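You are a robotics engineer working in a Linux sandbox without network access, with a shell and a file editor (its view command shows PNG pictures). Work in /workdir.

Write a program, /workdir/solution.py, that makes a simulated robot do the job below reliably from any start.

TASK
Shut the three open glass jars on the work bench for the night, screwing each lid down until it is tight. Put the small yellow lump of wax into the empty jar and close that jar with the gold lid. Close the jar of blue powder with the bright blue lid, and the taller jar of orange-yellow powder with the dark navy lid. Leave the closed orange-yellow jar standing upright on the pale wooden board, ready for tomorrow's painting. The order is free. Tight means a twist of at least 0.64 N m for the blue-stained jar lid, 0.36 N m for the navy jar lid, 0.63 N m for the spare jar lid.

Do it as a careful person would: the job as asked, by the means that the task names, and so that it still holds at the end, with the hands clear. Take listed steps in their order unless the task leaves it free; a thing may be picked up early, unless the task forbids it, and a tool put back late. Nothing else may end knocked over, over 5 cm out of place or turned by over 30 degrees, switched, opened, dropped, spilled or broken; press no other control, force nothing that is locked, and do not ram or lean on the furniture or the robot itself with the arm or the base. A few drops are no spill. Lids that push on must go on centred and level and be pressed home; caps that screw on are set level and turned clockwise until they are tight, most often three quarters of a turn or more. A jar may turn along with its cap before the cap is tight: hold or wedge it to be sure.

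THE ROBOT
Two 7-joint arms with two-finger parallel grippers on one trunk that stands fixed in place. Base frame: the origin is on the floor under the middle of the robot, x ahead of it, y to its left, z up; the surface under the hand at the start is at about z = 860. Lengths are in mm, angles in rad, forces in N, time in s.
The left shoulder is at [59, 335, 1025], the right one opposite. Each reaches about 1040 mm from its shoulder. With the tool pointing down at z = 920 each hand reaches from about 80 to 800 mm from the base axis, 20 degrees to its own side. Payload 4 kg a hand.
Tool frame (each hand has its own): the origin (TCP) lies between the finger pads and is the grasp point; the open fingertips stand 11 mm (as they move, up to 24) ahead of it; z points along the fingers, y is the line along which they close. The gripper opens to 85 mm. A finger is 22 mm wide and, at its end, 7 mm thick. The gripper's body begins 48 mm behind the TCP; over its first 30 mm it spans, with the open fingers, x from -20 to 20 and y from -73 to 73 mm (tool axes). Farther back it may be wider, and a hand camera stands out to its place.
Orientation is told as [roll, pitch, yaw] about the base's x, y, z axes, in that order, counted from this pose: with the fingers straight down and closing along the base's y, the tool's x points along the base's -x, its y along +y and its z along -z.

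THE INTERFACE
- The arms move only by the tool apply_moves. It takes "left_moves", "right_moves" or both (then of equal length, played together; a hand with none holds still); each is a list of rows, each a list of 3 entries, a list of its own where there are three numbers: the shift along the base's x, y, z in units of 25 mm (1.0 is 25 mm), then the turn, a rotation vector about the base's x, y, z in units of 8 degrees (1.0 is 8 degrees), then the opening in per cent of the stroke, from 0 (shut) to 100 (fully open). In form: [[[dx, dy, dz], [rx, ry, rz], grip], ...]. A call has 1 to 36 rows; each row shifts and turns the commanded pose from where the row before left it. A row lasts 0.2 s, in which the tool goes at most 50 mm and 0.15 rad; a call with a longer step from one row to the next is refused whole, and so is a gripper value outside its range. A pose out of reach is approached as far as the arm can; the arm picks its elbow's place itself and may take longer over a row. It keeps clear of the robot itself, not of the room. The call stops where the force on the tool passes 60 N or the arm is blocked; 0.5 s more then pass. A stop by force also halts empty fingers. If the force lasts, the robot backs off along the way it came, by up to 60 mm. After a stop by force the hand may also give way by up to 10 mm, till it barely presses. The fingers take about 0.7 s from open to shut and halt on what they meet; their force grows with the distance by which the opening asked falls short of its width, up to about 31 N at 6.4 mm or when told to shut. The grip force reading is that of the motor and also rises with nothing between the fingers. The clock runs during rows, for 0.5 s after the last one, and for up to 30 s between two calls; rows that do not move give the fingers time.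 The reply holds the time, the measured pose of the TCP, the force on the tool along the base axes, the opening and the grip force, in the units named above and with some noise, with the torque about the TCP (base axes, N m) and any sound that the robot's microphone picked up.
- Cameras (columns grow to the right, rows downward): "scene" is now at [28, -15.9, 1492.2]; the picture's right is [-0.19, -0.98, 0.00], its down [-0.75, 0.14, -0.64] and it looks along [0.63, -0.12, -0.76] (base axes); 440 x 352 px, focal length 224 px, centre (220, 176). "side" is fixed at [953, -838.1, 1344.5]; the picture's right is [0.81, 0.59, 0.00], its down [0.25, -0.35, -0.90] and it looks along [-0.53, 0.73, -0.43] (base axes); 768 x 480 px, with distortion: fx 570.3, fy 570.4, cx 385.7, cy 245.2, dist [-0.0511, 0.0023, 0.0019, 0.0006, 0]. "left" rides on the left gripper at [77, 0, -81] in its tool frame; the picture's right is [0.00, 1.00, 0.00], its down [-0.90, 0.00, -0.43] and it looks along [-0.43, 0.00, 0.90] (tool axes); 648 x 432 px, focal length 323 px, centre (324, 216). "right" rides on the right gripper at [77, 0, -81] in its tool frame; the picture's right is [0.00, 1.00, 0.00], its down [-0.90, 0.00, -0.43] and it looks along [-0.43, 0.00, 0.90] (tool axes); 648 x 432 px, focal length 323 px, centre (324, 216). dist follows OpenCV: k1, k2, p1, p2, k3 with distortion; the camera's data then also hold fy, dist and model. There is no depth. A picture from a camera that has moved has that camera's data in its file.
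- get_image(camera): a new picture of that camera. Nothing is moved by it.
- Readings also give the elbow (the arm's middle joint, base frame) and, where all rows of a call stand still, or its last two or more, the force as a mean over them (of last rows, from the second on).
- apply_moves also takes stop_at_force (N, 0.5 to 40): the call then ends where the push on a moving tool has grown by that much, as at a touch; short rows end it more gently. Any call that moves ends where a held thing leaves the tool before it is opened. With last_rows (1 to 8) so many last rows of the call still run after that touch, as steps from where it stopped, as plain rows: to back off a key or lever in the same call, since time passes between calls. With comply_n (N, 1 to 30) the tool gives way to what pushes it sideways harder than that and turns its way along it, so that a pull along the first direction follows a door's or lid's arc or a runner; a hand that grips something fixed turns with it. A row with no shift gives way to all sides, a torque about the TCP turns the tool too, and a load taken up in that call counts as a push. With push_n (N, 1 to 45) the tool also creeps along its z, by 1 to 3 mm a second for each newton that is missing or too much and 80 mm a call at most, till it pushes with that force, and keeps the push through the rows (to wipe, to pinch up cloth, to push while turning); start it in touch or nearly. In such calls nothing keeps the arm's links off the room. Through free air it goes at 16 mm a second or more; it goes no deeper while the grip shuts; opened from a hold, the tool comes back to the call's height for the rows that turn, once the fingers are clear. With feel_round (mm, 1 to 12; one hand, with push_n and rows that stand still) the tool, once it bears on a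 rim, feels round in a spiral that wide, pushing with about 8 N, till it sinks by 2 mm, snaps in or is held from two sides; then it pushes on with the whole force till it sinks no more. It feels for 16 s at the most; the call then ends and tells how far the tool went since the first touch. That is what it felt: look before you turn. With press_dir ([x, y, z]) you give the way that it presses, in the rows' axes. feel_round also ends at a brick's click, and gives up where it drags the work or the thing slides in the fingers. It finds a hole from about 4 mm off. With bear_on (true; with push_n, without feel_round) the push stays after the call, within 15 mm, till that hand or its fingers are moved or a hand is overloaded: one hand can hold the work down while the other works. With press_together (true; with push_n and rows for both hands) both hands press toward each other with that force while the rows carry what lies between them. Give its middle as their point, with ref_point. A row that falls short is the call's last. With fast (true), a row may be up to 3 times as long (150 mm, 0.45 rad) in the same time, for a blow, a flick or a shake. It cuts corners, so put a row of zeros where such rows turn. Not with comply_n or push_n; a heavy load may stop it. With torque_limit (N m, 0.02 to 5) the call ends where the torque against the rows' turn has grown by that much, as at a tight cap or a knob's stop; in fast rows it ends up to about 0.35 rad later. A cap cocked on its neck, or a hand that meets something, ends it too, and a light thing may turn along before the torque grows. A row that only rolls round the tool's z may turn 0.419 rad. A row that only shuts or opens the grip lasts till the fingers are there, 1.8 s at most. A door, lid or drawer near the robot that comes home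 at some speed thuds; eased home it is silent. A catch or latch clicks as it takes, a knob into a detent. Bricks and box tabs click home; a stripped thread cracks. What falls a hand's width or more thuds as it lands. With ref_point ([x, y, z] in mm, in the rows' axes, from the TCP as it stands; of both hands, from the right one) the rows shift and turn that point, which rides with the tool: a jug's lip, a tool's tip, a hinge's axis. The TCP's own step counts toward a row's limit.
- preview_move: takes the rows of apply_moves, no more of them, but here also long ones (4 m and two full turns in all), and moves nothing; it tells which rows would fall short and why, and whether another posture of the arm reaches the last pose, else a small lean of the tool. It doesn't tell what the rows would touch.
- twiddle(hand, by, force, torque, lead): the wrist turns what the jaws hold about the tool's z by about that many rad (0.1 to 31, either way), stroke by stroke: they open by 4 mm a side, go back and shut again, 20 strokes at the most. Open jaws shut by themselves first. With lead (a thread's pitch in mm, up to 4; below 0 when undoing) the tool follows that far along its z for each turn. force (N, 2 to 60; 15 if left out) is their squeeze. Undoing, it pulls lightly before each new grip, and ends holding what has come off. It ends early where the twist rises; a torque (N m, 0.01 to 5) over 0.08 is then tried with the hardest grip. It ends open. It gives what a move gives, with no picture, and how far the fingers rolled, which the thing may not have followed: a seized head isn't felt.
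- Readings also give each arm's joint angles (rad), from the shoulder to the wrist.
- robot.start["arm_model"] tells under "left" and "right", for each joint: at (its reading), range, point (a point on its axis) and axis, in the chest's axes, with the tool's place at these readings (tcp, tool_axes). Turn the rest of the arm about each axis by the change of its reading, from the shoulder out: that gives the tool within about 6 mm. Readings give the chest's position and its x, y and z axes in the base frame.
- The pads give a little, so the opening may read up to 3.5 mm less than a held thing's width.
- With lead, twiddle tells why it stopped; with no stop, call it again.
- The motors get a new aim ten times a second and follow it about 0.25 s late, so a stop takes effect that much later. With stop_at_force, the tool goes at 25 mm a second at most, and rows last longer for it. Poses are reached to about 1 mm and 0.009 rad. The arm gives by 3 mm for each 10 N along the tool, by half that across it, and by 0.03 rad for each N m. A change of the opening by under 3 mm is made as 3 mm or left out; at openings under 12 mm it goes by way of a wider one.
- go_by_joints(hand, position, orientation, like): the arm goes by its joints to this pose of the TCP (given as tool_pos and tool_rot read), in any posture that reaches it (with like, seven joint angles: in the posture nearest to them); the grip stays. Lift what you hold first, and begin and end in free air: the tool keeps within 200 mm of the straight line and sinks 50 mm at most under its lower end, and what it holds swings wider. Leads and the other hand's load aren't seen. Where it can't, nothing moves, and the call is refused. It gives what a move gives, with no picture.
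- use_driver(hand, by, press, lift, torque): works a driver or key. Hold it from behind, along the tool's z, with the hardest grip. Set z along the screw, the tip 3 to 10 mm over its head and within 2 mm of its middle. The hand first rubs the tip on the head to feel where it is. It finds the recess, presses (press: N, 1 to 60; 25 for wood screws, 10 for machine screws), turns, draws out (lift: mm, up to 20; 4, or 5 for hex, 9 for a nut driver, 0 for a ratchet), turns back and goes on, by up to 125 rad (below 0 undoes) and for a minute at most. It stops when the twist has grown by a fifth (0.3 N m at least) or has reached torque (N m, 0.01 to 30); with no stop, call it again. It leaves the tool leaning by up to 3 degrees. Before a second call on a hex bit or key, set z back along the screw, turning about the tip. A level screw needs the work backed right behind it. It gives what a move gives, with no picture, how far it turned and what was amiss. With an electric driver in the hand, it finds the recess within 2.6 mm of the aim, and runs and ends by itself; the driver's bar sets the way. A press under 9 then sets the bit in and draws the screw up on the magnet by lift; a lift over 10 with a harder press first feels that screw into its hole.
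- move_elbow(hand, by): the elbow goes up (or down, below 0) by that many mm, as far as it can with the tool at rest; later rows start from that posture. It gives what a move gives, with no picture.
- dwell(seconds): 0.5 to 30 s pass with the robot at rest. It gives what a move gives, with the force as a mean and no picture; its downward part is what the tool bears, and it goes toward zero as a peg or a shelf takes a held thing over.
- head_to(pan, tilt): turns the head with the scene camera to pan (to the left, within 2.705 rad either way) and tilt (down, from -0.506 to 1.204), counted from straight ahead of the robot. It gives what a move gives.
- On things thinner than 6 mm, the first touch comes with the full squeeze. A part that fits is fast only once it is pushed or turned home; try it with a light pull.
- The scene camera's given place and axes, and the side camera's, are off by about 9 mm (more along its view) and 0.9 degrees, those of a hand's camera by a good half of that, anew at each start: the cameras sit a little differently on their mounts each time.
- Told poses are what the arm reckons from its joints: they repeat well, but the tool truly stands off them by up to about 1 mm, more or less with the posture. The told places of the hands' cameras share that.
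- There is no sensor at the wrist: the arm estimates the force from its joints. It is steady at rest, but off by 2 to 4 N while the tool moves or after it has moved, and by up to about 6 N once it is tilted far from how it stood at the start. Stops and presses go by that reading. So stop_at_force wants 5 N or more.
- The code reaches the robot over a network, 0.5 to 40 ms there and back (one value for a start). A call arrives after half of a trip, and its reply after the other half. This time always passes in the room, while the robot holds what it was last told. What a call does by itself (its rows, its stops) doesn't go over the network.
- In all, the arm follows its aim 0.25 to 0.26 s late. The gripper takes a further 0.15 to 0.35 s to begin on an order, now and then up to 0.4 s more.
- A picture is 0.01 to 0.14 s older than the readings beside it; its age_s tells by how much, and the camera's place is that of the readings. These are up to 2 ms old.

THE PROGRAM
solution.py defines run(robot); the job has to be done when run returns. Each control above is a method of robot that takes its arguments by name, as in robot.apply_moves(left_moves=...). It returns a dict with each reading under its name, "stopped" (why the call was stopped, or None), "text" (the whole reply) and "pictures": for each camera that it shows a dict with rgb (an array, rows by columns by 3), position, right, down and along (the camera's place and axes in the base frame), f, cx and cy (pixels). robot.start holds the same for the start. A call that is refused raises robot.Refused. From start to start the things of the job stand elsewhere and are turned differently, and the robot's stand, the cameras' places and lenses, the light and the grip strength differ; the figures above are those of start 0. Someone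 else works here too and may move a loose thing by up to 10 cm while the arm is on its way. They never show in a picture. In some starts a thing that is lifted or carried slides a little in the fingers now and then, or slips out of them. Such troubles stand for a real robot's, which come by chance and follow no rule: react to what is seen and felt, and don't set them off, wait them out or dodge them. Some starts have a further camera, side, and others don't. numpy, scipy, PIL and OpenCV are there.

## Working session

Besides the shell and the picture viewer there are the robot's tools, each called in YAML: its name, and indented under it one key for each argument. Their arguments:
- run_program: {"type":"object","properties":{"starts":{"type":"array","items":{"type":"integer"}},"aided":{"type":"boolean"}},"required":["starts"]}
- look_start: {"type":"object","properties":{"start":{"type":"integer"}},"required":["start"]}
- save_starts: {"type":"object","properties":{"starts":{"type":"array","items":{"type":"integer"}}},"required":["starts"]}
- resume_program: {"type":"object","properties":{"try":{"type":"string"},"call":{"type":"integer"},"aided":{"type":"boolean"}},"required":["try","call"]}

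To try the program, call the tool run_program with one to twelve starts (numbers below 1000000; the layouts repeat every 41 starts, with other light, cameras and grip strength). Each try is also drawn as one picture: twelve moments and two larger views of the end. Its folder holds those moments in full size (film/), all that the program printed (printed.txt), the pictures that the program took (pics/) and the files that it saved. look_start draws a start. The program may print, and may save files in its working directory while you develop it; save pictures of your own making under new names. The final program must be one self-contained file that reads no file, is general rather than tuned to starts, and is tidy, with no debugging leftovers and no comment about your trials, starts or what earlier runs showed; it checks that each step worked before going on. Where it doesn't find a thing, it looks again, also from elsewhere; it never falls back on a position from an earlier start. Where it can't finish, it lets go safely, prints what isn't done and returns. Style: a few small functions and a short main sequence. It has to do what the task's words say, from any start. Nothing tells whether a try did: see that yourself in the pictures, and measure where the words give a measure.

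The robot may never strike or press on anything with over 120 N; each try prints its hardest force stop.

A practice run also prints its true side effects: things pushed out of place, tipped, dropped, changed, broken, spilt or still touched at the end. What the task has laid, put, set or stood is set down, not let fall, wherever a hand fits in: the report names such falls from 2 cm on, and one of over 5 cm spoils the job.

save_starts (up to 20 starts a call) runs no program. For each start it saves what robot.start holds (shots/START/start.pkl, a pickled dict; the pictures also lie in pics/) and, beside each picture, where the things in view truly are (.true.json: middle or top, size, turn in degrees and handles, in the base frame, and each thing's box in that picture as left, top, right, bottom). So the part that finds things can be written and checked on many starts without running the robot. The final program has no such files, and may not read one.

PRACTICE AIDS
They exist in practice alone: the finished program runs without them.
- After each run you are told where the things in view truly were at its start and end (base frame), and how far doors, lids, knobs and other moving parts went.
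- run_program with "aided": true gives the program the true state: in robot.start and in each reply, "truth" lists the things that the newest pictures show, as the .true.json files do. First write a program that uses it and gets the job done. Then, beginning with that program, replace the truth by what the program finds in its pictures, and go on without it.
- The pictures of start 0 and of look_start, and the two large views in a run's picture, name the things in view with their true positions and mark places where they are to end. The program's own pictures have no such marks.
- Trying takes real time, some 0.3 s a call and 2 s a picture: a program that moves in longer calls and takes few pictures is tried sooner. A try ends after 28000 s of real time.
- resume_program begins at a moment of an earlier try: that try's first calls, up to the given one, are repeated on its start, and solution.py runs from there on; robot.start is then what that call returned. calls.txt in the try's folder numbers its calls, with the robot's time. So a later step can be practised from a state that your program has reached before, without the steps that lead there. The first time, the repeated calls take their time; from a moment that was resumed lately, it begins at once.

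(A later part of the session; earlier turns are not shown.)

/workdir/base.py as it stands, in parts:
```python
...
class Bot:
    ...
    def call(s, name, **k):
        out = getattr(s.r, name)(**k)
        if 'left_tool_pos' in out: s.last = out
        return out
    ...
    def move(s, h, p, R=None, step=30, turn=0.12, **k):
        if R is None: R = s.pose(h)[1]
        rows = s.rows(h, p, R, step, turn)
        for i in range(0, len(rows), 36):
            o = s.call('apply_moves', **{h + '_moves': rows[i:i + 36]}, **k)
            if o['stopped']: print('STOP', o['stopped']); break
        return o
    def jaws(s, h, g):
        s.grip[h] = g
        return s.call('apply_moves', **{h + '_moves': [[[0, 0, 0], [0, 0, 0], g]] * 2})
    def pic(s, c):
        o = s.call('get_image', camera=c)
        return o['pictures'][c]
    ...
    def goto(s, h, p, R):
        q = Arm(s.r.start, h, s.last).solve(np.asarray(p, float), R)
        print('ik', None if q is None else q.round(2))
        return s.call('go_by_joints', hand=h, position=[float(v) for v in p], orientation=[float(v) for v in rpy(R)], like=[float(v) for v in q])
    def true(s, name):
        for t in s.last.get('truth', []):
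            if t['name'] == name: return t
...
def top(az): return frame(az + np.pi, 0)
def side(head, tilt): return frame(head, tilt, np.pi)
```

View /workdir/v/a.png

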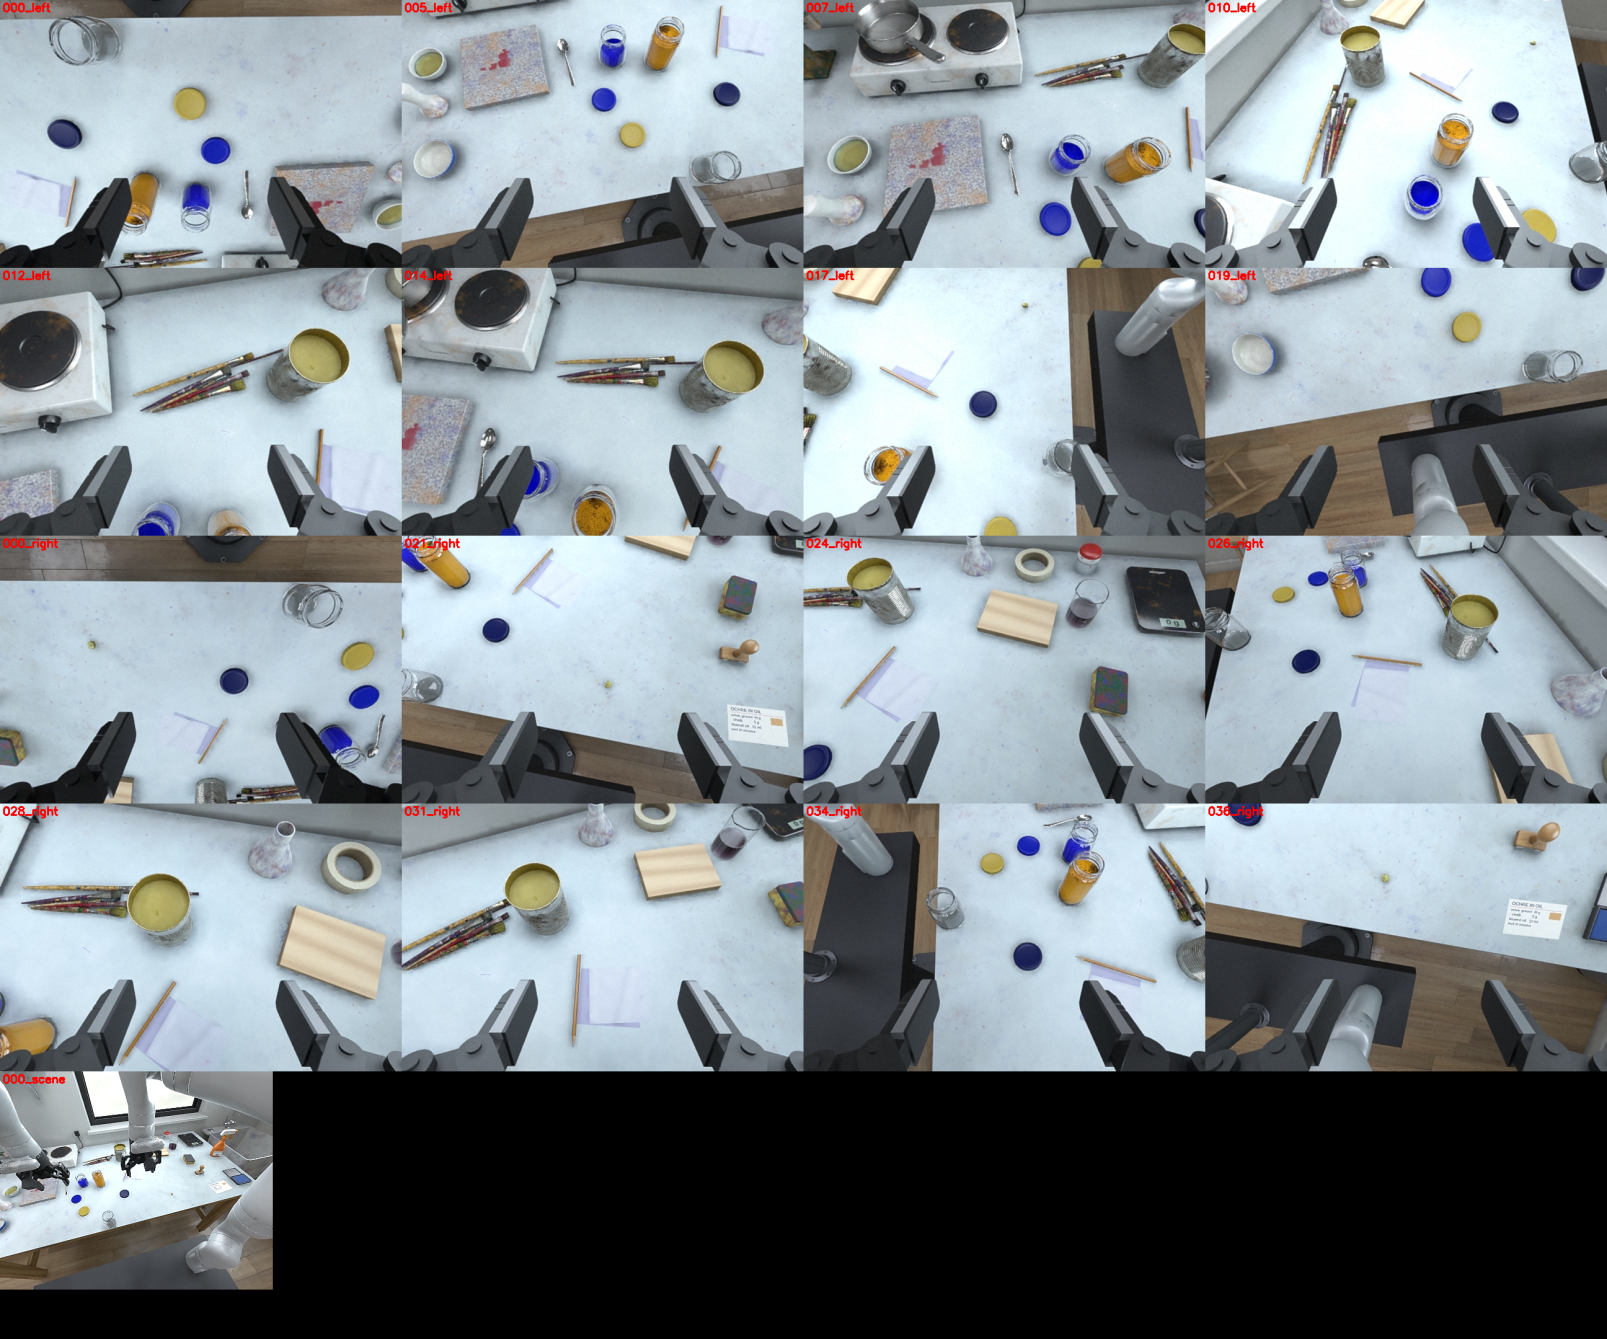

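```bash
cd /workdir; cat > e6.py <<'EOF'
def run(robot):
    b = Bot(robot)
    b.call('apply_moves', left_moves=[[[0,0,0],[0,0,0],0]]*3, right_moves=[[[0,0,0],[0,0,0],0]]*3)
    b.call('dwell', seconds=1)
    print('grip', b.last['left_grip_force'], b.last['right_grip_force'])
EOF
cat base.py e6.py > solution.py
```

```text
(no output)
```

run_program:
  starts: [41,82,123,164,205,246,287,328]
  aided: true

```text
start 41: the program ran to its end; ended at 4 s after 2 calls; force stops 0; side effects: none; picture: runs/014_start41/film.png
truly, at the start (base frame, mm): wax lump middle [580.0, -327.0, 865.0], turned 104.0 degrees; spare jar middle [407.0, 74.0, 903.0], turned 94.0 degrees; blue pigment jar middle [758.0, 269.0, 903.0], turned -118.0 degrees; ochre pigment jar middle [679.0, 103.0, 918.0], turned 159.0 degrees; birch painting panel middle [442.0, -428.0, 869.0], turned 162.0 degrees; spare jar lid middle [430.0, 250.0, 865.0], turned -90.0 degrees; navy jar lid middle [490.0, 0.0, 865.0], turned -90.0 degrees; blue-stained jar lid middle [530.0, 300.0, 865.0], turned -90.0 degrees; white tissue middle [647.0, -124.0, 861.0], its own corners [[618.0, -50.0, 861.0], [577.0, -162.0, 860.0], [675.0, -198.0, 860.0], [716.0, -86.0, 862.0]], 100% lying open; lilac tissue middle [649.0, -103.0, 860.0], its own corners [[627.0, -26.0, 860.0], [576.0, -135.0, 860.0], [671.0, -179.0, 860.0], [722.0, -71.0, 860.0]], 100% lying open; pencil middle [671.0, -42.0, 863.0], turned 157.0 degrees; pigment spoon middle [650.0, 375.0, 867.0], turned 5.0 degrees
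truly, at the end (base frame, mm): wax lump middle [580.0, -327.0, 865.0], turned 104.0 degrees; spare jar middle [407.0, 74.0, 903.0], turned 94.0 degrees; blue pigment jar middle [758.0, 269.0, 903.0], turned -118.0 degrees; ochre pigment jar middle [679.0, 103.0, 918.0], turned 159.0 degrees; birch painting panel middle [442.0, -428.0, 869.0], turned 162.0 degrees; spare jar lid middle [430.0, 250.0, 865.0], turned -90.0 degrees; navy jar lid middle [490.0, 0.0, 865.0], turned -90.0 degrees; blue-stained jar lid middle [530.0, 300.0, 865.0], turned -90.0 degrees; white tissue middle [647.0, -124.0, 861.0], its own corners [[618.0, -50.0, 861.0], [577.0, -162.0, 860.0], [675.0, -198.0, 860.0], [716.0, -86.0, 862.0]], 100% lying open; lilac tissue middle [649.0, -103.0, 860.0], its own corners [[627.0, -26.0, 860.0], [576.0, -135.0, 860.0], [671.0, -179.0, 860.0], [722.0, -71.0, 860.0]], 100% lying open; pencil middle [671.0, -42.0, 863.0], turned 157.0 degrees; pigment spoon middle [650.0, 375.0, 867.0], turned 5.0 degrees
grip 17.6 19.5

start 82: the program ran to its end; ended at 3 s after 2 calls; force stops 0; side effects: none; picture: runs/014_start82/film.png
truly, at the start (base frame, mm): wax lump middle [580.0, -327.0, 865.0], turned 104.0 degrees; spare jar middle [407.0, 74.0, 903.0], turned 94.0 degrees; blue pigment jar middle [758.0, 269.0, 903.0], turned -118.0 degrees; ochre pigment jar middle [679.0, 103.0, 918.0], turned 159.0 degrees; birch painting panel middle [442.0, -428.0, 869.0], turned 162.0 degrees; navy jar lid middle [490.0, 0.0, 865.0], turned -90.0 degrees; white tissue middle [647.0, -124.0, 861.0], its own corners [[618.0, -50.0, 861.0], [577.0, -162.0, 860.0], [675.0, -198.0, 860.0], [716.0, -86.0, 862.0]], 100% lying open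; lilac tissue middle [649.0, -103.0, 860.0], its own corners [[627.0, -26.0, 860.0], [576.0, -135.0, 860.0], [671.0, -179.0, 860.0], [722.0, -71.0, 860.0]], 100% lying open; spare jar lid middle [430.0, 250.0, 865.0], turned -90.0 degrees; pencil middle [671.0, -42.0, 863.0], turned 157.0 degrees; blue-stained jar lid middle [530.0, 300.0, 865.0], turned -90.0 degrees
truly, at the end (base frame, mm): wax lump middle [580.0, -327.0, 865.0], turned 104.0 degrees; spare jar middle [407.0, 74.0, 903.0], turned 94.0 degrees; blue pigment jar middle [758.0, 269.0, 903.0], turned -118.0 degrees; ochre pigment jar middle [679.0, 103.0, 918.0], turned 159.0 degrees; birch painting panel middle [442.0, -428.0, 869.0], turned 162.0 degrees; navy jar lid middle [490.0, 0.0, 865.0], turned -90.0 degrees; white tissue middle [647.0, -124.0, 861.0], its own corners [[618.0, -50.0, 861.0], [577.0, -162.0, 860.0], [675.0, -198.0, 860.0], [716.0, -86.0, 862.0]], 100% lying open; lilac tissue middle [649.0, -103.0, 860.0], its own corners [[627.0, -26.0, 860.0], [576.0, -135.0, 860.0], [671.0, -179.0, 860.0], [722.0, -71.0, 860.0]], 100% lying open; spare jar lid middle [430.0, 250.0, 865.0], turned -90.0 degrees; pencil middle [671.0, -42.0, 863.0], turned 157.0 degrees; blue-stained jar lid middle [530.0, 300.0, 865.0], turned -90.0 degrees
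grip 19.1 12.6

start 123: the program ran to its end; ended at 4 s after 2 calls; force stops 0; side effects: none; picture: runs/014_start123/film.png
truly, at the start (base frame, mm): wax lump middle [580.0, -327.0, 865.0], turned 104.0 degrees; spare jar middle [407.0, 74.0, 903.0], turned 94.0 degrees; blue pigment jar middle [758.0, 269.0, 903.0], turned -118.0 degrees; ochre pigment jar middle [679.0, 103.0, 918.0], turned 159.0 degrees; birch painting panel middle [442.0, -428.0, 869.0], turned 162.0 degrees; spare jar lid middle [430.0, 250.0, 865.0], turned -90.0 degrees; blue-stained jar lid middle [530.0, 300.0, 865.0], turned -90.0 degrees; navy jar lid middle [490.0, 0.0, 865.0], turned -90.0 degrees; white tissue middle [647.0, -124.0, 861.0], its own corners [[618.0, -50.0, 861.0], [577.0, -162.0, 860.0], [675.0, -198.0, 860.0], [716.0, -86.0, 862.0]], 100% lying open; lilac tissue middle [649.0, -103.0, 860.0], its own corners [[627.0, -26.0, 860.0], [576.0, -134.0, 860.0], [671.0, -179.0, 860.0], [722.0, -71.0, 860.0]], 100% lying open; pigment spoon middle [650.0, 375.0, 867.0], turned 5.0 degrees; pencil middle [671.0, -42.0, 863.0], turned 157.0 degrees
truly, at the end (base frame, mm): wax lump middle [580.0, -327.0, 865.0], turned 104.0 degrees; spare jar middle [407.0, 74.0, 903.0], turned 94.0 degrees; blue pigment jar middle [758.0, 269.0, 903.0], turned -118.0 degrees; ochre pigment jar middle [679.0, 103.0, 918.0], turned 159.0 degrees; birch painting panel middle [442.0, -428.0, 869.0], turned 162.0 degrees; spare jar lid middle [430.0, 250.0, 865.0], turned -90.0 degrees; blue-stained jar lid middle [530.0, 300.0, 865.0], turned -90.0 degrees; navy jar lid middle [490.0, 0.0, 865.0], turned -90.0 degrees; white tissue middle [647.0, -124.0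, 861.0], its own corners [[618.0, -50.0, 861.0], [577.0, -162.0, 860.0], [675.0, -198.0, 860.0], [716.0, -86.0, 862.0]], 100% lying open; lilac tissue middle [649.0, -103.0, 860.0], its own corners [[627.0, -26.0, 860.0], [576.0, -134.0, 860.0], [671.0, -179.0, 860.0], [722.0, -71.0, 860.0]], 100% lying open; pigment spoon middle [650.0, 375.0, 867.0], turned 5.0 degrees; pencil middle [671.0, -42.0, 863.0], turned 157.0 degrees
grip 34.7 23.5

start 164: the program ran to its end; ended at 4 s after 2 calls; force stops 0; side effects: none; picture: runs/014_start164/film.png
truly, at the start (base frame, mm): wax lump middle [580.0, -327.0, 865.0], turned 104.0 degrees; spare jar middle [407.0, 74.0, 903.0], turned 94.0 degrees; blue pigment jar middle [758.0, 269.0, 903.0], turned -118.0 degrees; ochre pigment jar middle [679.0, 103.0, 918.0], turned 159.0 degrees; birch painting panel middle [442.0, -428.0, 869.0], turned 162.0 degrees; spare jar lid middle [430.0, 250.0, 865.0], turned -90.0 degrees; blue-stained jar lid middle [530.0, 300.0, 865.0], turned -90.0 degrees; navy jar lid middle [490.0, 0.0, 865.0], turned -90.0 degrees; pigment spoon middle [650.0, 375.0, 867.0], turned 5.0 degrees; white tissue middle [647.0, -124.0, 861.0], its own corners [[618.0, -50.0, 861.0], [577.0, -162.0, 860.0], [675.0, -198.0, 860.0], [716.0, -86.0, 862.0]], 100% lying open; lilac tissue middle [649.0, -103.0, 860.0], its own corners [[627.0, -26.0, 860.0], [576.0, -135.0, 860.0], [671.0, -179.0, 860.0], [722.0, -71.0, 860.0]], 100% lying open
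truly, at the end (base frame, mm): wax lump middle [580.0, -327.0, 865.0], turned 104.0 degrees; spare jar middle [407.0, 74.0, 903.0], turned 94.0 degrees; blue pigment jar middle [758.0, 269.0, 903.0], turned -118.0 degrees; ochre pigment jar middle [679.0, 103.0, 918.0], turned 159.0 degrees; birch painting panel middle [442.0, -428.0, 869.0], turned 162.0 degrees; spare jar lid middle [430.0, 250.0, 865.0], turned -90.0 degrees; blue-stained jar lid middle [530.0, 300.0, 865.0], turned -90.0 degrees; navy jar lid middle [490.0, 0.0, 865.0], turned -90.0 degrees; pigment spoon middle [650.0, 375.0, 867.0], turned 5.0 degrees; white tissue middle [647.0, -124.0, 861.0], its own corners [[618.0, -50.0, 861.0], [577.0, -162.0, 860.0], [675.0, -198.0, 860.0], [716.0, -86.0, 862.0]], 100% lying open; lilac tissue middle [649.0, -103.0, 860.0], its own corners [[627.0, -26.0, 860.0], [576.0, -135.0, 860.0], [671.0, -179.0, 860.0], [722.0, -71.0, 860.0]], 100% lying open
grip 14.8 15.9

start 205: the program ran to its end; ended at 4 s after 2 calls; force stops 0; side effects: none; picture: runs/014_start205/film.png
truly, at the start (base frame, mm): wax lump middle [580.0, -327.0, 865.0], turned 104.0 degrees; spare jar middle [407.0, 74.0, 903.0], turned 94.0 degrees; blue pigment jar middle [758.0, 269.0, 903.0], turned -118.0 degrees; ochre pigment jar middle [679.0, 103.0, 918.0], turned 159.0 degrees; birch painting panel middle [442.0, -428.0, 869.0], turned 162.0 degrees; spare jar lid middle [430.0, 250.0, 865.0], turned -90.0 degrees; blue-stained jar lid middle [530.0, 300.0, 865.0], turned -90.0 degrees; recipe card middle [380.0, -630.0, 860.0], its own corners [[338.0, -569.0, 860.0], [346.0, -696.0, 860.0], [422.0, -691.0, 860.0], [413.0, -564.0, 860.0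]], 100% lying open; navy jar lid middle [490.0, 0.0, 865.0], turned -90.0 degrees; batch stamp middle [530.0, -570.0, 899.0], turned -90.0 degrees; ink pad middle [430.0, -800.0, 868.0], turned -90.0 degrees; pigment spoon middle [650.0, 375.0, 867.0], turned 5.0 degrees; pencil middle [671.0, -42.0, 863.0], turned 157.0 degrees; sponge middle [680.0, -570.0, 876.0]
truly, at the end (base frame, mm): wax lump middle [580.0, -327.0, 865.0], turned 104.0 degrees; spare jar middle [407.0, 74.0, 903.0], turned 94.0 degrees; blue pigment jar middle [758.0, 269.0, 903.0], turned -118.0 degrees; ochre pigment jar middle [679.0, 103.0, 918.0], turned 159.0 degrees; birch painting panel middle [442.0, -428.0, 869.0], turned 162.0 degrees; spare jar lid middle [430.0, 250.0, 865.0], turned -90.0 degrees; blue-stained jar lid middle [530.0, 300.0, 865.0], turned -90.0 degrees; recipe card middle [380.0, -630.0, 860.0], its own corners [[338.0, -569.0, 860.0], [346.0, -696.0, 860.0], [422.0, -691.0, 860.0], [413.0, -564.0, 860.0]], 100% lying open; navy jar lid middle [490.0, 0.0, 865.0], turned -90.0 degrees; batch stamp middle [530.0, -570.0, 899.0], turned -90.0 degrees; ink pad middle [430.0, -800.0, 868.0], turned -90.0 degrees; pigment spoon middle [650.0, 375.0, 867.0], turned 5.0 degrees; pencil middle [671.0, -42.0, 863.0], turned 157.0 degrees; sponge middle [680.0, -570.0, 876.0]
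grip 24.4 30.3

start 246: the program ran to its end; ended at 3 s after 2 calls; force stops 0; side effects: none; picture: runs/014_start246/film.png
truly, at the start (base frame, mm): wax lump middle [580.0, -327.0, 865.0], turned 104.0 degrees; spare jar middle [407.0, 74.0, 903.0], turned 94.0 degrees; blue pigment jar middle [758.0, 269.0, 903.0], turned -118.0 degrees; ochre pigment jar middle [679.0, 103.0, 918.0], turned 159.0 degrees; birch painting panel middle [442.0, -428.0, 869.0], turned 162.0 degrees; navy jar lid middle [490.0, 0.0, 865.0], turned -90.0 degrees; spare jar lid middle [430.0, 250.0, 865.0], turned -90.0 degrees; white tissue middle [647.0, -124.0, 861.0], its own corners [[618.0, -50.0, 861.0], [577.0, -162.0, 860.0], [675.0, -198.0, 860.0], [716.0, -86.0, 862.0]], 100% lying open; lilac tissue middle [649.0, -103.0, 860.0], its own corners [[627.0, -26.0, 860.0], [576.0, -135.0, 860.0], [671.0, -179.0, 860.0], [722.0, -71.0, 860.0]], 100% lying open; blue-stained jar lid middle [530.0, 300.0, 865.0], turned -90.0 degrees; pencil middle [671.0, -42.0, 863.0], turned 157.0 degrees
truly, at the end (base frame, mm): wax lump middle [580.0, -327.0, 865.0], turned 104.0 degrees; spare jar middle [407.0, 74.0, 903.0], turned 94.0 degrees; blue pigment jar middle [758.0, 269.0, 903.0], turned -118.0 degrees; ochre pigment jar middle [679.0, 103.0, 918.0], turned 159.0 degrees; birch painting panel middle [442.0, -428.0, 869.0], turned 162.0 degrees; navy jar lid middle [490.0, 0.0, 865.0], turned -90.0 degrees; spare jar lid middle [430.0, 250.0, 865.0], turned -90.0 degrees; white tissue middle [647.0, -124.0, 861.0], its own corners [[618.0, -50.0, 861.0], [577.0, -162.0, 860.0], [675.0, -198.0, 860.0], [716.0, -86.0, 862.0]], 100% lying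 open; lilac tissue middle [649.0, -103.0, 860.0], its own corners [[627.0, -26.0, 860.0], [576.0, -135.0, 860.0], [671.0, -179.0, 860.0], [722.0, -71.0, 860.0]], 100% lying open; blue-stained jar lid middle [530.0, 300.0, 865.0], turned -90.0 degrees; pencil middle [671.0, -42.0, 863.0], turned 157.0 degrees
grip 27.3 28.8

start 287: the program ran to its end; ended at 3 s after 2 calls; force stops 0; side effects: none; picture: runs/014_start287/film.png
truly, at the start (base frame, mm): wax lump middle [580.0, -327.0, 865.0], turned 104.0 degrees; spare jar middle [407.0, 74.0, 903.0], turned 94.0 degrees; blue pigment jar middle [758.0, 269.0, 903.0], turned -118.0 degrees; ochre pigment jar middle [679.0, 103.0, 918.0], turned 159.0 degrees; birch painting panel middle [442.0, -428.0, 869.0], turned 162.0 degrees; spare jar lid middle [430.0, 250.0, 865.0], turned -90.0 degrees; blue-stained jar lid middle [530.0, 300.0, 865.0], turned -90.0 degrees; navy jar lid middle [490.0, 0.0, 865.0], turned -90.0 degrees; pigment spoon middle [650.0, 375.0, 867.0], turned 5.0 degrees; white tissue middle [647.0, -124.0, 861.0], its own corners [[618.0, -50.0, 861.0], [577.0, -162.0, 860.0], [675.0, -198.0, 860.0], [716.0, -86.0, 862.0]], 100% lying open; lilac tissue middle [649.0, -103.0, 860.0], its own corners [[627.0, -26.0, 860.0], [576.0, -135.0, 860.0], [671.0, -179.0, 860.0], [722.0, -71.0, 860.0]], 100% lying open
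truly, at the end (base frame, mm): wax lump middle [580.0, -327.0, 865.0], turned 104.0 degrees; spare jar middle [407.0, 74.0, 903.0], turned 94.0 degrees; blue pigment jar middle [758.0, 269.0, 903.0], turned -118.0 degrees; ochre pigment jar middle [679.0, 103.0, 918.0], turned 159.0 degrees; birch painting panel middle [442.0, -428.0, 869.0], turned 162.0 degrees; spare jar lid middle [430.0, 250.0, 865.0], turned -90.0 degrees; blue-stained jar lid middle [530.0, 300.0, 865.0], turned -90.0 degrees; navy jar lid middle [490.0, 0.0, 865.0], turned -90.0 degrees; pigment spoon middle [650.0, 375.0, 867.0], turned 5.0 degrees; white tissue middle [647.0, -124.0, 861.0], its own corners [[618.0, -50.0, 861.0], [577.0, -162.0, 860.0], [675.0, -198.0, 860.0], [716.0, -86.0, 862.0]], 100% lying open; lilac tissue middle [649.0, -103.0, 860.0], its own corners [[627.0, -26.0, 860.0], [576.0, -135.0, 860.0], [671.0, -179.0, 860.0], [722.0, -71.0, 860.0]], 100% lying open
grip 31.5 31.8

start 328: the program ran to its end; ended at 3 s after 2 calls; force stops 0; side effects: none; picture: runs/014_start328/film.png
truly, at the start (base frame, mm): wax lump middle [580.0, -327.0, 865.0], turned 104.0 degrees; spare jar middle [407.0, 74.0, 903.0], turned 94.0 degrees; blue pigment jar middle [758.0, 269.0, 903.0], turned -118.0 degrees; ochre pigment jar middle [679.0, 103.0, 918.0], turned 159.0 degrees; birch painting panel middle [442.0, -428.0, 869.0], turned 162.0 degrees; navy jar lid middle [490.0, 0.0, 865.0], turned -90.0 degrees; white tissue middle [647.0, -124.0, 861.0], its own corners [[618.0, -50.0, 861.0], [577.0, -162.0, 860.0], [675.0, -198.0, 860.0], [716.0, -86.0, 862.0]], 100% lying open; lilac tissue middle [649.0, -103.0, 860.0], its own corners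 [[627.0, -26.0, 860.0], [576.0, -135.0, 860.0], [671.0, -179.0, 860.0], [722.0, -71.0, 860.0]], 100% lying open; spare jar lid middle [430.0, 250.0, 865.0], turned -90.0 degrees; pencil middle [671.0, -42.0, 863.0], turned 157.0 degrees; blue-stained jar lid middle [530.0, 300.0, 865.0], turned -90.0 degrees
truly, at the end (base frame, mm): wax lump middle [580.0, -327.0, 865.0], turned 104.0 degrees; spare jar middle [407.0, 74.0, 903.0], turned 94.0 degrees; blue pigment jar middle [758.0, 269.0, 903.0], turned -118.0 degrees; ochre pigment jar middle [679.0, 103.0, 918.0], turned 159.0 degrees; birch painting panel middle [442.0, -428.0, 869.0], turned 162.0 degrees; navy jar lid middle [490.0, 0.0, 865.0], turned -90.0 degrees; white tissue middle [647.0, -124.0, 861.0], its own corners [[618.0, -50.0, 861.0], [577.0, -162.0, 860.0], [675.0, -198.0, 860.0], [716.0, -86.0, 862.0]], 100% lying open; lilac tissue middle [649.0, -103.0, 860.0], its own corners [[627.0, -26.0, 860.0], [576.0, -135.0, 860.0], [671.0, -179.0, 860.0], [722.0, -71.0, 860.0]], 100% lying open; spare jar lid middle [430.0, 250.0, 865.0], turned -90.0 degrees; pencil middle [671.0, -42.0, 863.0], turned 157.0 degrees; blue-stained jar lid middle [530.0, 300.0, 865.0], turned -90.0 degrees
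grip 33.4 33.7
```

```bash
cd /workdir; cat > e7.py <<'EOF'
def run(robot):
    b = Bot(robot); rad = np.radians
    J = np.array([407, 74, 860.]); L = np.array([430, 250, 860.]); Z = np.array([0, 0, 1.])
    H = rad(75)
    def st(tag):
        b.pic('right') if False else None
        l = b.last; t = b.true('spare jar lid'); j = b.true('spare jar')
        print(tag, l['left_tool_pos'][2], l['left_tool_rot'][2], 'Fz', l['left_wrist_force'][2], 'T', l['left_torque'][2], l['right_torque'][2], l['left_finger_gap'], l['left_grip_force'], l['right_grip_force'], t and j and (t['centre'][2], (j['yaw'] - t['yaw'] - 183) % 360, j['yaw'], j['centre']), (l['stopped'] or '')[:30])
    R = side(H, rad(77)); d = np.array([np.cos(H), np.sin(H), 0])
    b.goto('left', L + 250 * Z, top(H))
    b.goto('right', J - 90 * d + 200 * Z, R)
    b.move('right', J - 70 * d + 62 * Z, R)
    b.move('right', J - 4 * d + 47 * Z, R, step=10, stop_at_force=10)
    b.jaws('right', 0)
    b.move('left', L + 50 * Z, top(H))
    b.move('left', L + 19.5 * Z, top(H), step=8)
    b.jaws('left', 0); b.call('dwell', seconds=1); st('lid')
    b.move('left', L + 160 * Z, top(H))
    b.move('left', J + 160 * Z, top(H))
    b.move('left', J + 112 * Z, top(H), step=10); b.move('left', J + 110 * Z, top(H), step=10)
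    o = b.move('left', J + 90 * Z, top(H), step=2, stop_at_force=8); st('seat')
    b.call('dwell', seconds=.5)
    def regrip(z, a):
        b.jaws('left', 85)
        b.move('left', [407, 74, z], top(H + a), turn=.14); b.move('left', [407, 74, z], top(H + a))
        b.jaws('left', 0); b.call('dwell', seconds=1); st('shut')
    regrip(961, .85)
    b.call('apply_moves', left_moves=[[[0,0,0],[0,0,-np.degrees(.1)/8],0]]*11, push_n=5); st('run')
    regrip(952, .5)
    for k in range(14):
        b.call('apply_moves', left_moves=[[[0,0,0],[0,0,-3/8],0]]+[[[0,0,0],[0,0,0],0]]*2); st('step')
EOF
cat base.py e7.py > solution.py
```

```text
(no output)
```

run_program:
  starts: [164,82]
  aided: true

```text
start 164: the program ran to its end; ended at 81 s after 40 calls; force stops 0; side effects: spare jar is still touched; picture: runs/015_start164/film.png
truly, at the start (base frame, mm): wax lump middle [580.0, -327.0, 865.0], turned 104.0 degrees; spare jar middle [407.0, 74.0, 903.0], turned 94.0 degrees; blue pigment jar middle [758.0, 269.0, 903.0], turned -118.0 degrees; ochre pigment jar middle [679.0, 103.0, 918.0], turned 159.0 degrees; birch painting panel middle [442.0, -428.0, 869.0], turned 162.0 degrees; spare jar lid middle [430.0, 250.0, 865.0], turned -90.0 degrees; blue-stained jar lid middle [530.0, 300.0, 865.0], turned -90.0 degrees; navy jar lid middle [490.0, 0.0, 865.0], turned -90.0 degrees; pigment spoon middle [650.0, 375.0, 867.0], turned 5.0 degrees; white tissue middle [647.0, -124.0, 861.0], its own corners [[618.0, -50.0, 861.0], [577.0, -162.0, 860.0], [675.0, -198.0, 860.0], [716.0, -86.0, 862.0]], 100% lying open; lilac tissue middle [649.0, -103.0, 860.0], its own corners [[627.0, -26.0, 860.0], [576.0, -135.0, 860.0], [671.0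, -179.0, 860.0], [722.0, -71.0, 860.0]], 100% lying open
truly, at the end (base frame, mm): wax lump middle [580.0, -327.0, 865.0], turned 104.0 degrees; spare jar middle [401.0, 55.0, 903.0], turned 74.0 degrees; blue pigment jar middle [758.0, 269.0, 903.0], turned -118.0 degrees; ochre pigment jar middle [679.0, 103.0, 918.0], turned 159.0 degrees; birch painting panel middle [442.0, -428.0, 869.0], turned 162.0 degrees; navy jar lid middle [490.0, 0.0, 865.0], turned -90.0 degrees; spare jar lid middle [449.0, 166.0, 865.0], turned 21.0 degrees; blue-stained jar lid middle [530.0, 300.0, 865.0], turned -90.0 degrees; pencil middle [671.0, -42.0, 863.0], turned 157.0 degrees; lilac tissue middle [649.0, -103.0, 860.0], its own corners [[627.0, -26.0, 860.0], [576.0, -135.0, 860.0], [671.0, -179.0, 860.0], [722.0, -71.0, 860.0]], 100% lying open; white tissue middle [647.0, -124.0, 861.0], its own corners [[618.0, -50.0, 861.0], [577.0, -162.0, 860.0], [675.0, -198.0, 860.0], [716.0, -86.0, 862.0]], 100% lying open; typed paper slip middle [780.0, 109.0, 860.0], its own corners [[784.0, 126.0, 860.0], [771.0, 95.0, 860.0], [776.0, 93.0, 860.0], [789.0, 124.0, 860.0]], 100% lying open; pigment spoon middle [650.0, 375.0, 867.0], turned 5.0 degrees
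ik [ 0.21  0.15  0.    1.48 -0.    1.5  -1.52]
ik [ 0.1   0.33  0.    2.45  1.31 -1.23 -0.36]
lid 879.7 -1.828 Fz 2.2 T 0.17 -0.94 62.1 19.8 20.3 (865.0, 342.0, 75.0, [404.0, 59.0, 903.0]) 
STOP stopped in row 8 (left hand): the force on the tool changed by as much as was asked; the commanded pose now lies on the row's line, as far along as the tool got
seat 961.1 -1.826 Fz 0.9 T 0.17 -0.97 62.1 19.7 19.6 (947.0, 341.0, 75.0, [404.0, 59.0, 903.0]) stopped in row 8 (left hand): 
shut 969.3 -0.98 Fz 15.8 T 0.08 -0.79 0.0 10.0 19.6 (865.0, 231.0, 75.0, [403.0, 57.0, 903.0]) 
run 969.5 -2.078 Fz 4.8 T 0.13 -0.73 0.0 10.2 19.4 (865.0, 231.0, 75.0, [404.0, 58.0, 903.0]) 
shut 952.7 -1.337 Fz 2.6 T -0.02 -0.56 54.3 20.0 19.6 (865.0, 230.0, 74.0, [407.0, 58.0, 903.0]) 
step 952.7 -1.372 Fz 2.9 T 0.43 -1.19 54.3 19.9 19.6 (865.0, 230.0, 74.0, [407.0, 58.0, 903.0]) 
step 952.6 -1.426 Fz 2.6 T 0.56 -1.24 54.3 19.5 19.7 (865.0, 230.0, 74.0, [407.0, 59.0, 903.0]) 
step 952.7 -1.475 Fz 1.2 T 0.61 -1.14 54.3 19.5 20.2 (865.0, 230.0, 74.0, [407.0, 58.0, 903.0]) 
step 952.8 -1.54 Fz 0.4 T 0.25 -0.74 54.0 18.7 19.8 (865.0, 230.0, 74.0, [406.0, 58.0, 903.0]) 
step 953.1 -1.59 Fz 3.5 T 0.27 -0.75 53.2 17.0 19.3 (865.0, 230.0, 74.0, [406.0, 58.0, 903.0]) 
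step 953.0 -1.639 Fz 2.7 T 0.21 -0.82 52.9 16.2 19.7 (865.0, 230.0, 74.0, [406.0, 57.0, 903.0]) 
step 953.2 -1.689 Fz 3.2 T 0.35 -0.94 52.4 18.7 20.0 (865.0, 230.0, 74.0, [406.0, 57.0, 903.0]) 
step 953.2 -1.736 Fz 2.9 T 0.53 -1.06 52.1 18.7 19.9 (865.0, 230.0, 74.0, [405.0, 57.0, 903.0]) 
step 953.8 -1.798 Fz 2.0 T 0.33 -0.9 50.0 18.9 19.7 (865.0, 230.0, 74.0, [404.0, 56.0, 903.0]) 
step 953.6 -1.84 Fz 3.5 T 0.37 -1.0 48.9 17.0 19.5 (865.0, 230.0, 74.0, [404.0, 56.0, 903.0]) 
step 954.0 -1.894 Fz 4.6 T 0.53 -1.05 47.5 19.4 19.9 (865.0, 230.0, 74.0, [403.0, 56.0, 903.0]) 
step 954.0 -1.946 Fz 5.1 T 0.51 -1.13 46.7 17.4 19.9 (865.0, 230.0, 74.0, [403.0, 56.0, 903.0]) 
step 954.5 -2.0 Fz 5.4 T 0.19 -0.99 44.3 17.4 20.1 (865.0, 230.0, 74.0, [402.0, 56.0, 903.0]) 
step 954.8 -2.054 Fz 4.5 T 0.2 -0.98 42.4 18.2 19.5 (865.0, 230.0, 74.0, [401.0, 55.0, 903.0])

start 82: the program ran to its end; ended at 78 s after 40 calls; force stops 0; side effects: spare jar is still touched; spare jar/cap is still touched; picture: runs/015_start82/film.png
truly, at the start (base frame, mm): wax lump middle [580.0, -327.0, 865.0], turned 104.0 degrees; spare jar middle [407.0, 74.0, 903.0], turned 94.0 degrees; blue pigment jar middle [758.0, 269.0, 903.0], turned -118.0 degrees; ochre pigment jar middle [679.0, 103.0, 918.0], turned 159.0 degrees; birch painting panel middle [442.0, -428.0, 869.0], turned 162.0 degrees; navy jar lid middle [490.0, 0.0, 865.0], turned -90.0 degrees; white tissue middle [647.0, -124.0, 861.0], its own corners [[618.0, -50.0, 861.0], [577.0, -162.0, 860.0], [675.0, -198.0, 860.0], [716.0, -86.0, 862.0]], 100% lying open; lilac tissue middle [649.0, -103.0, 860.0], its own corners [[627.0, -26.0, 860.0], [576.0, -135.0, 860.0], [671.0, -179.0, 860.0],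 [722.0, -71.0, 860.0]], 100% lying open; spare jar lid middle [430.0, 250.0, 865.0], turned -90.0 degrees; pencil middle [671.0, -42.0, 863.0], turned 157.0 degrees; blue-stained jar lid middle [530.0, 300.0, 865.0], turned -90.0 degrees
truly, at the end (base frame, mm): wax lump middle [580.0, -327.0, 865.0], turned 104.0 degrees; spare jar middle [407.0, 72.0, 903.0], turned 89.0 degrees; blue pigment jar middle [758.0, 269.0, 903.0], turned -118.0 degrees; ochre pigment jar middle [679.0, 103.0, 918.0], turned 159.0 degrees; birch painting panel middle [442.0, -428.0, 869.0], turned 162.0 degrees; spare jar lid middle [407.0, 72.0, 944.0], turned 176.0 degrees; navy jar lid middle [490.0, 0.0, 865.0], turned -90.0 degrees; blue-stained jar lid middle [530.0, 300.0, 865.0], turned -90.0 degrees; pencil middle [671.0, -42.0, 863.0], turned 157.0 degrees; lilac tissue middle [649.0, -103.0, 860.0], its own corners [[627.0, -26.0, 860.0], [576.0, -135.0, 860.0], [671.0, -179.0, 860.0], [722.0, -71.0, 860.0]], 100% lying open; white tissue middle [647.0, -124.0, 861.0], its own corners [[618.0, -50.0, 861.0], [577.0, -162.0, 860.0], [675.0, -198.0, 860.0], [716.0, -86.0, 862.0]], 100% lying open; pigment spoon middle [650.0, 375.0, 867.0], turned 5.0 degrees
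ik [ 0.21  0.15  0.    1.48 -0.    1.5  -1.52]
ik [ 0.1   0.33  0.    2.45  1.31 -1.23 -0.36]
lid 879.4 -1.834 Fz -3.6 T 0.14 -0.34 61.9 22.4 22.7 (865.0, 0.0, 93.0, [408.0, 74.0, 903.0]) 
STOP stopped in row 9 (left hand): the force on the tool changed by as much as was asked; the commanded pose now lies on the row's line, as far along as the tool got
seat 960.4 -1.833 Fz -2.3 T 0.29 -0.29 61.9 22.8 22.6 (946.0, 0.0, 93.0, [407.0, 74.0, 903.0]) stopped in row 9 (left hand): 
shut 961.7 -0.984 Fz -3.3 T 0.07 -0.33 61.6 22.6 22.3 (946.0, 0.0, 93.0, [408.0, 74.0, 903.0]) 
run 959.6 -2.075 Fz 4.3 T 0.11 -0.46 61.6 22.4 22.7 (944.0, 62.0, 93.0, [408.0, 74.0, 903.0]) 
shut 953.0 -1.332 Fz -2.7 T -0.11 -0.29 60.5 22.5 22.7 (944.0, 62.0, 93.0, [407.0, 74.0, 903.0]) 
step 952.9 -1.379 Fz -1.8 T 0.16 -0.4 60.5 22.5 22.3 (944.0, 65.0, 93.0, [407.0, 74.0, 903.0]) 
step 952.9 -1.426 Fz -2.2 T 0.11 -0.49 60.5 23.1 23.1 (944.0, 68.0, 93.0, [407.0, 74.0, 903.0]) 
step 952.8 -1.478 Fz -0.6 T 0.32 -0.43 60.5 23.0 22.4 (944.0, 71.0, 93.0, [408.0, 74.0, 903.0]) 
step 952.7 -1.531 Fz -2.7 T 0.36 -0.6 60.5 22.9 23.0 (944.0, 74.0, 93.0, [408.0, 74.0, 903.0]) 
step 952.6 -1.581 Fz -2.2 T 0.38 -0.72 60.5 22.8 23.0 (944.0, 77.0, 93.0, [408.0, 74.0, 903.0]) 
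step 952.5 -1.633 Fz -2.1 T 0.43 -0.99 60.5 23.2 23.0 (944.0, 79.0, 93.0, [408.0, 74.0, 903.0]) 
step 952.5 -1.679 Fz -2.2 T 0.43 -0.98 60.5 22.7 23.6 (944.0, 81.0, 92.0, [408.0, 74.0, 903.0]) 
step 952.4 -1.73 Fz -1.1 T 0.73 -1.1 60.5 22.2 22.7 (944.0, 84.0, 92.0, [408.0, 74.0, 903.0]) 
step 952.3 -1.783 Fz -1.1 T 0.7 -1.13 60.5 23.0 22.8 (944.0, 87.0, 92.0, [407.0, 74.0, 903.0]) 
step 952.2 -1.834 Fz -1.7 T 0.69 -1.12 60.5 23.2 23.1 (943.0, 90.0, 92.0, [408.0, 74.0, 903.0]) 
step 952.3 -1.878 Fz -2.4 T 0.76 -1.12 61.2 22.7 22.4 (943.0, 90.0, 92.0, [408.0, 73.0, 903.0]) 
step 952.3 -1.934 Fz -1.0 T 0.64 -0.81 61.2 23.0 23.1 (944.0, 90.0, 89.0, [407.0, 72.0, 903.0]) 
step 952.2 -1.993 Fz -3.3 T 0.66 -0.83 61.6 22.9 22.7 (944.0, 90.0, 89.0, [407.0, 72.0, 903.0]) 
step 952.2 -2.042 Fz -2.8 T 0.58 -0.79 61.6 22.3 22.9 (944.0, 90.0, 89.0, [407.0, 72.0, 903.0])
```

View /workdir/runs/015_start164/film.png

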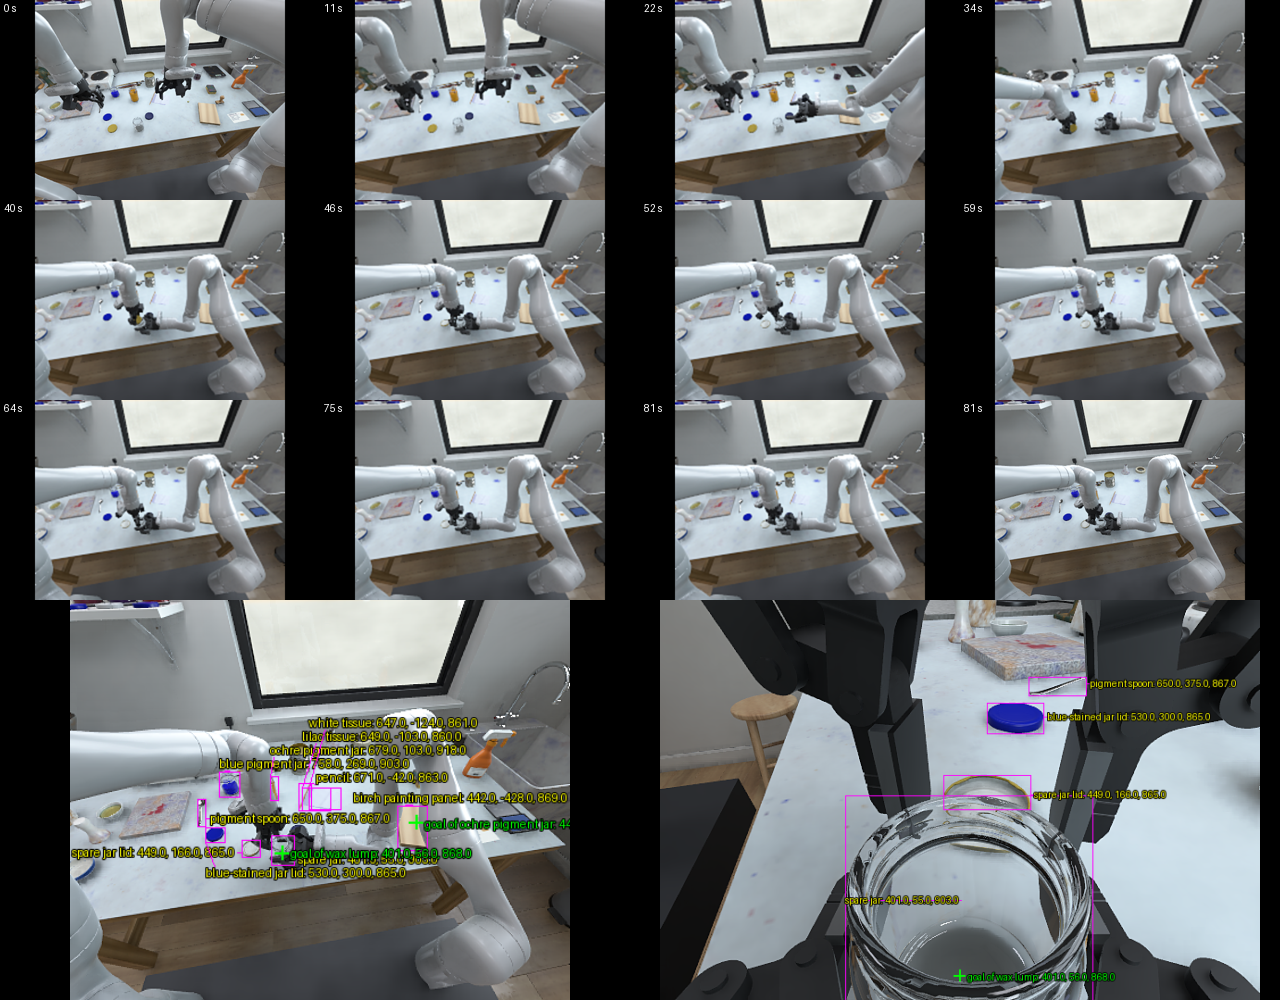

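```bash
cd /workdir; ls runs/015_start164 runs/015_start164/film; cut -c1-220 runs/015_start164/calls.txt | head -20
```

```text
runs/015_start164:
calls.txt
film
film.png
pics
printed.txt
solution.py

runs/015_start164/film:
00_0s.png
01_11s.png
02_22s.png
03_34s.png
04_40s.png
05_46s.png
06_52s.png
07_59s.png
08_64s.png
09_75s.png
10_81s.png
11_81s.png
1 11.4 s go_by_joints
2 22.1 s go_by_joints
3 23.6 s apply_moves
4 26.9 s apply_moves
5 28.7 s apply_moves
6 30.6 s apply_moves
7 32.0 s apply_moves
8 34.0 s apply_moves
9 35.6 s dwell
10 37.1 s apply_moves
11 38.9 s apply_moves
12 40.4 s apply_moves
13 41.3 s apply_moves
14 43.5 s apply_moves
15 44.6 s dwell
16 45.9 s apply_moves
17 47.9 s apply_moves
18 48.6 s apply_moves
19 50.3 s apply_moves
20 51.9 s dwell
```

```bash
cd /workdir; cat > e7.py <<'EOF'
def run(robot):
    b = Bot(robot); rad = np.radians
    J = np.array([407, 74, 860.]); L = np.array([430, 250, 860.]); Z = np.array([0, 0, 1.])
    H = rad(75)
    def js(tag):
        j = b.true('spare jar'); print(tag, b.last['time'], j and (j['centre'], j['yaw']), b.last['right_finger_gap'])
    R = side(H, rad(77)); d = np.array([np.cos(H), np.sin(H), 0])
    b.goto('left', L + 250 * Z, top(H)); js('a')
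    b.goto('right', J - 90 * d + 200 * Z, R); js('b')
    b.move('right', J - 70 * d + 62 * Z, R); js('c')
    for k in (55, 40, 20, 4):
        b.move('right', J - k * d + 47 * Z, R, step=10, stop_at_force=10); js(k)
    b.jaws('right', 0); js('shut')
    b.call('dwell', seconds=2); js('dwell')
EOF
cat base.py e7.py > solution.py
```

```text
(no output)
```

run_program:
  starts: [164]
  aided: true

```text
start 164: the program ran to its end; ended at 33 s after 9 calls; force stops 0; side effects: spare jar is still touched; picture: runs/016_start164/film.png
truly, at the start (base frame, mm): wax lump middle [580.0, -327.0, 865.0], turned 104.0 degrees; spare jar middle [407.0, 74.0, 903.0], turned 94.0 degrees; blue pigment jar middle [758.0, 269.0, 903.0], turned -118.0 degrees; ochre pigment jar middle [679.0, 103.0, 918.0], turned 159.0 degrees; birch painting panel middle [442.0, -428.0, 869.0], turned 162.0 degrees; spare jar lid middle [430.0, 250.0, 865.0], turned -90.0 degrees; blue-stained jar lid middle [530.0, 300.0, 865.0], turned -90.0 degrees; navy jar lid middle [490.0, 0.0, 865.0], turned -90.0 degrees; pigment spoon middle [650.0, 375.0, 867.0], turned 5.0 degrees; white tissue middle [647.0, -124.0, 861.0], its own corners [[618.0, -50.0, 861.0], [577.0, -162.0, 860.0], [675.0, -198.0, 860.0], [716.0, -86.0, 862.0]], 100% lying open; lilac tissue middle [649.0, -103.0, 860.0], its own corners [[627.0, -26.0, 860.0], [576.0, -135.0, 860.0], [671.0, -179.0, 860.0], [722.0, -71.0, 860.0]], 100% lying open
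truly, at the end (base frame, mm): wax lump middle [580.0, -327.0, 865.0], turned 104.0 degrees; spare jar middle [407.0, 74.0, 903.0], turned 94.0 degrees; blue pigment jar middle [758.0, 269.0, 903.0], turned -118.0 degrees; ochre pigment jar middle [679.0, 103.0, 918.0], turned 159.0 degrees; birch painting panel middle [442.0, -428.0, 869.0], turned 162.0 degrees; navy jar lid middle [490.0, 0.0, 865.0], turned -90.0 degrees; spare jar lid middle [430.0, 250.0, 865.0], turned -90.0 degrees; blue-stained jar lid middle [530.0, 300.0, 865.0], turned -90.0 degrees; pencil middle [671.0, -42.0, 863.0], turned 157.0 degrees; lilac tissue middle [649.0, -103.0, 860.0], its own corners [[627.0, -26.0, 860.0], [576.0, -135.0, 860.0], [671.0, -179.0, 860.0], [722.0, -71.0, 860.0]], 100% lying open; white tissue middle [647.0, -124.0, 861.0], its own corners [[618.0, -50.0, 861.0], [577.0, -162.0, 860.0], [675.0, -198.0, 860.0], [716.0, -86.0, 862.0]], 100% lying open; pigment spoon middle [650.0, 375.0, 867.0], turned 5.0 degrees; typed paper slip middle [780.0, 109.0, 860.0], its own corners [[784.0, 126.0, 860.0], [771.0, 95.0, 860.0], [776.0, 93.0, 860.0], [789.0, 124.0, 860.0]], 100% lying open; granite grinding slab middle [665.0, 535.0, 870.0], turned -87.0 degrees
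ik [ 0.21  0.15  0.    1.48 -0.    1.5  -1.52]
a 11.4 ([407.0, 74.0, 903.0], 94.0) 85.3
ik [ 0.1   0.33  0.    2.45  1.31 -1.23 -0.36]
b 22.1 ([407.0, 74.0, 903.0], 94.0) 85.3
c 23.6 ([407.0, 74.0, 903.0], 94.0) 85.3
55 25.0 ([407.0, 74.0, 903.0], 94.0) 85.3
40 26.1 ([407.0, 74.0, 903.0], 94.0) 85.3
20 27.4 ([407.0, 74.0, 903.0], 94.0) 85.3
4 28.6 ([407.0, 74.0, 903.0], 94.0) 85.3
shut 30.5 ([407.0, 74.0, 903.0], 94.0) 66.4
dwell 33.0 ([407.0, 74.0, 903.0], 94.0) 66.4
```

```bash
cd /workdir; cat > e7.py <<'EOF'
def run(robot):
    b = Bot(robot); rad = np.radians
    J = np.array([407, 74, 860.]); L = np.array([430, 250, 860.]); Z = np.array([0, 0, 1.])
    H = rad(75)
    def js(tag):
        j = b.true('spare jar'); print(tag, b.last['time'], j and (j['centre'], j['yaw']), b.last['right_finger_gap'], b.last['right_tool_pos'], b.last['right_torque'], b.last['right_wrist_force'], b.last['stopped'])
    R = side(H, rad(77)); d = np.array([np.cos(H), np.sin(H), 0])
    b.goto('left', L + 250 * Z, top(H)); js('a')
    b.goto('right', J - 90 * d + 200 * Z, R); js('b')
    b.move('right', J - 70 * d + 62 * Z, R); js('c')
    b.move('right', J - 4 * d + 47 * Z, R, step=10, stop_at_force=10); js('in')
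    b.jaws('right', 0); js('shut')
    b.move('left', L + 50 * Z, top(H)); js('l')
    b.move('left', L + 19.5 * Z, top(H), step=8); js('l')
    b.jaws('left', 0); js('l'); b.call('dwell', seconds=1); js('l')
EOF
cat base.py e7.py > solution.py
```

```text
(no output)
```

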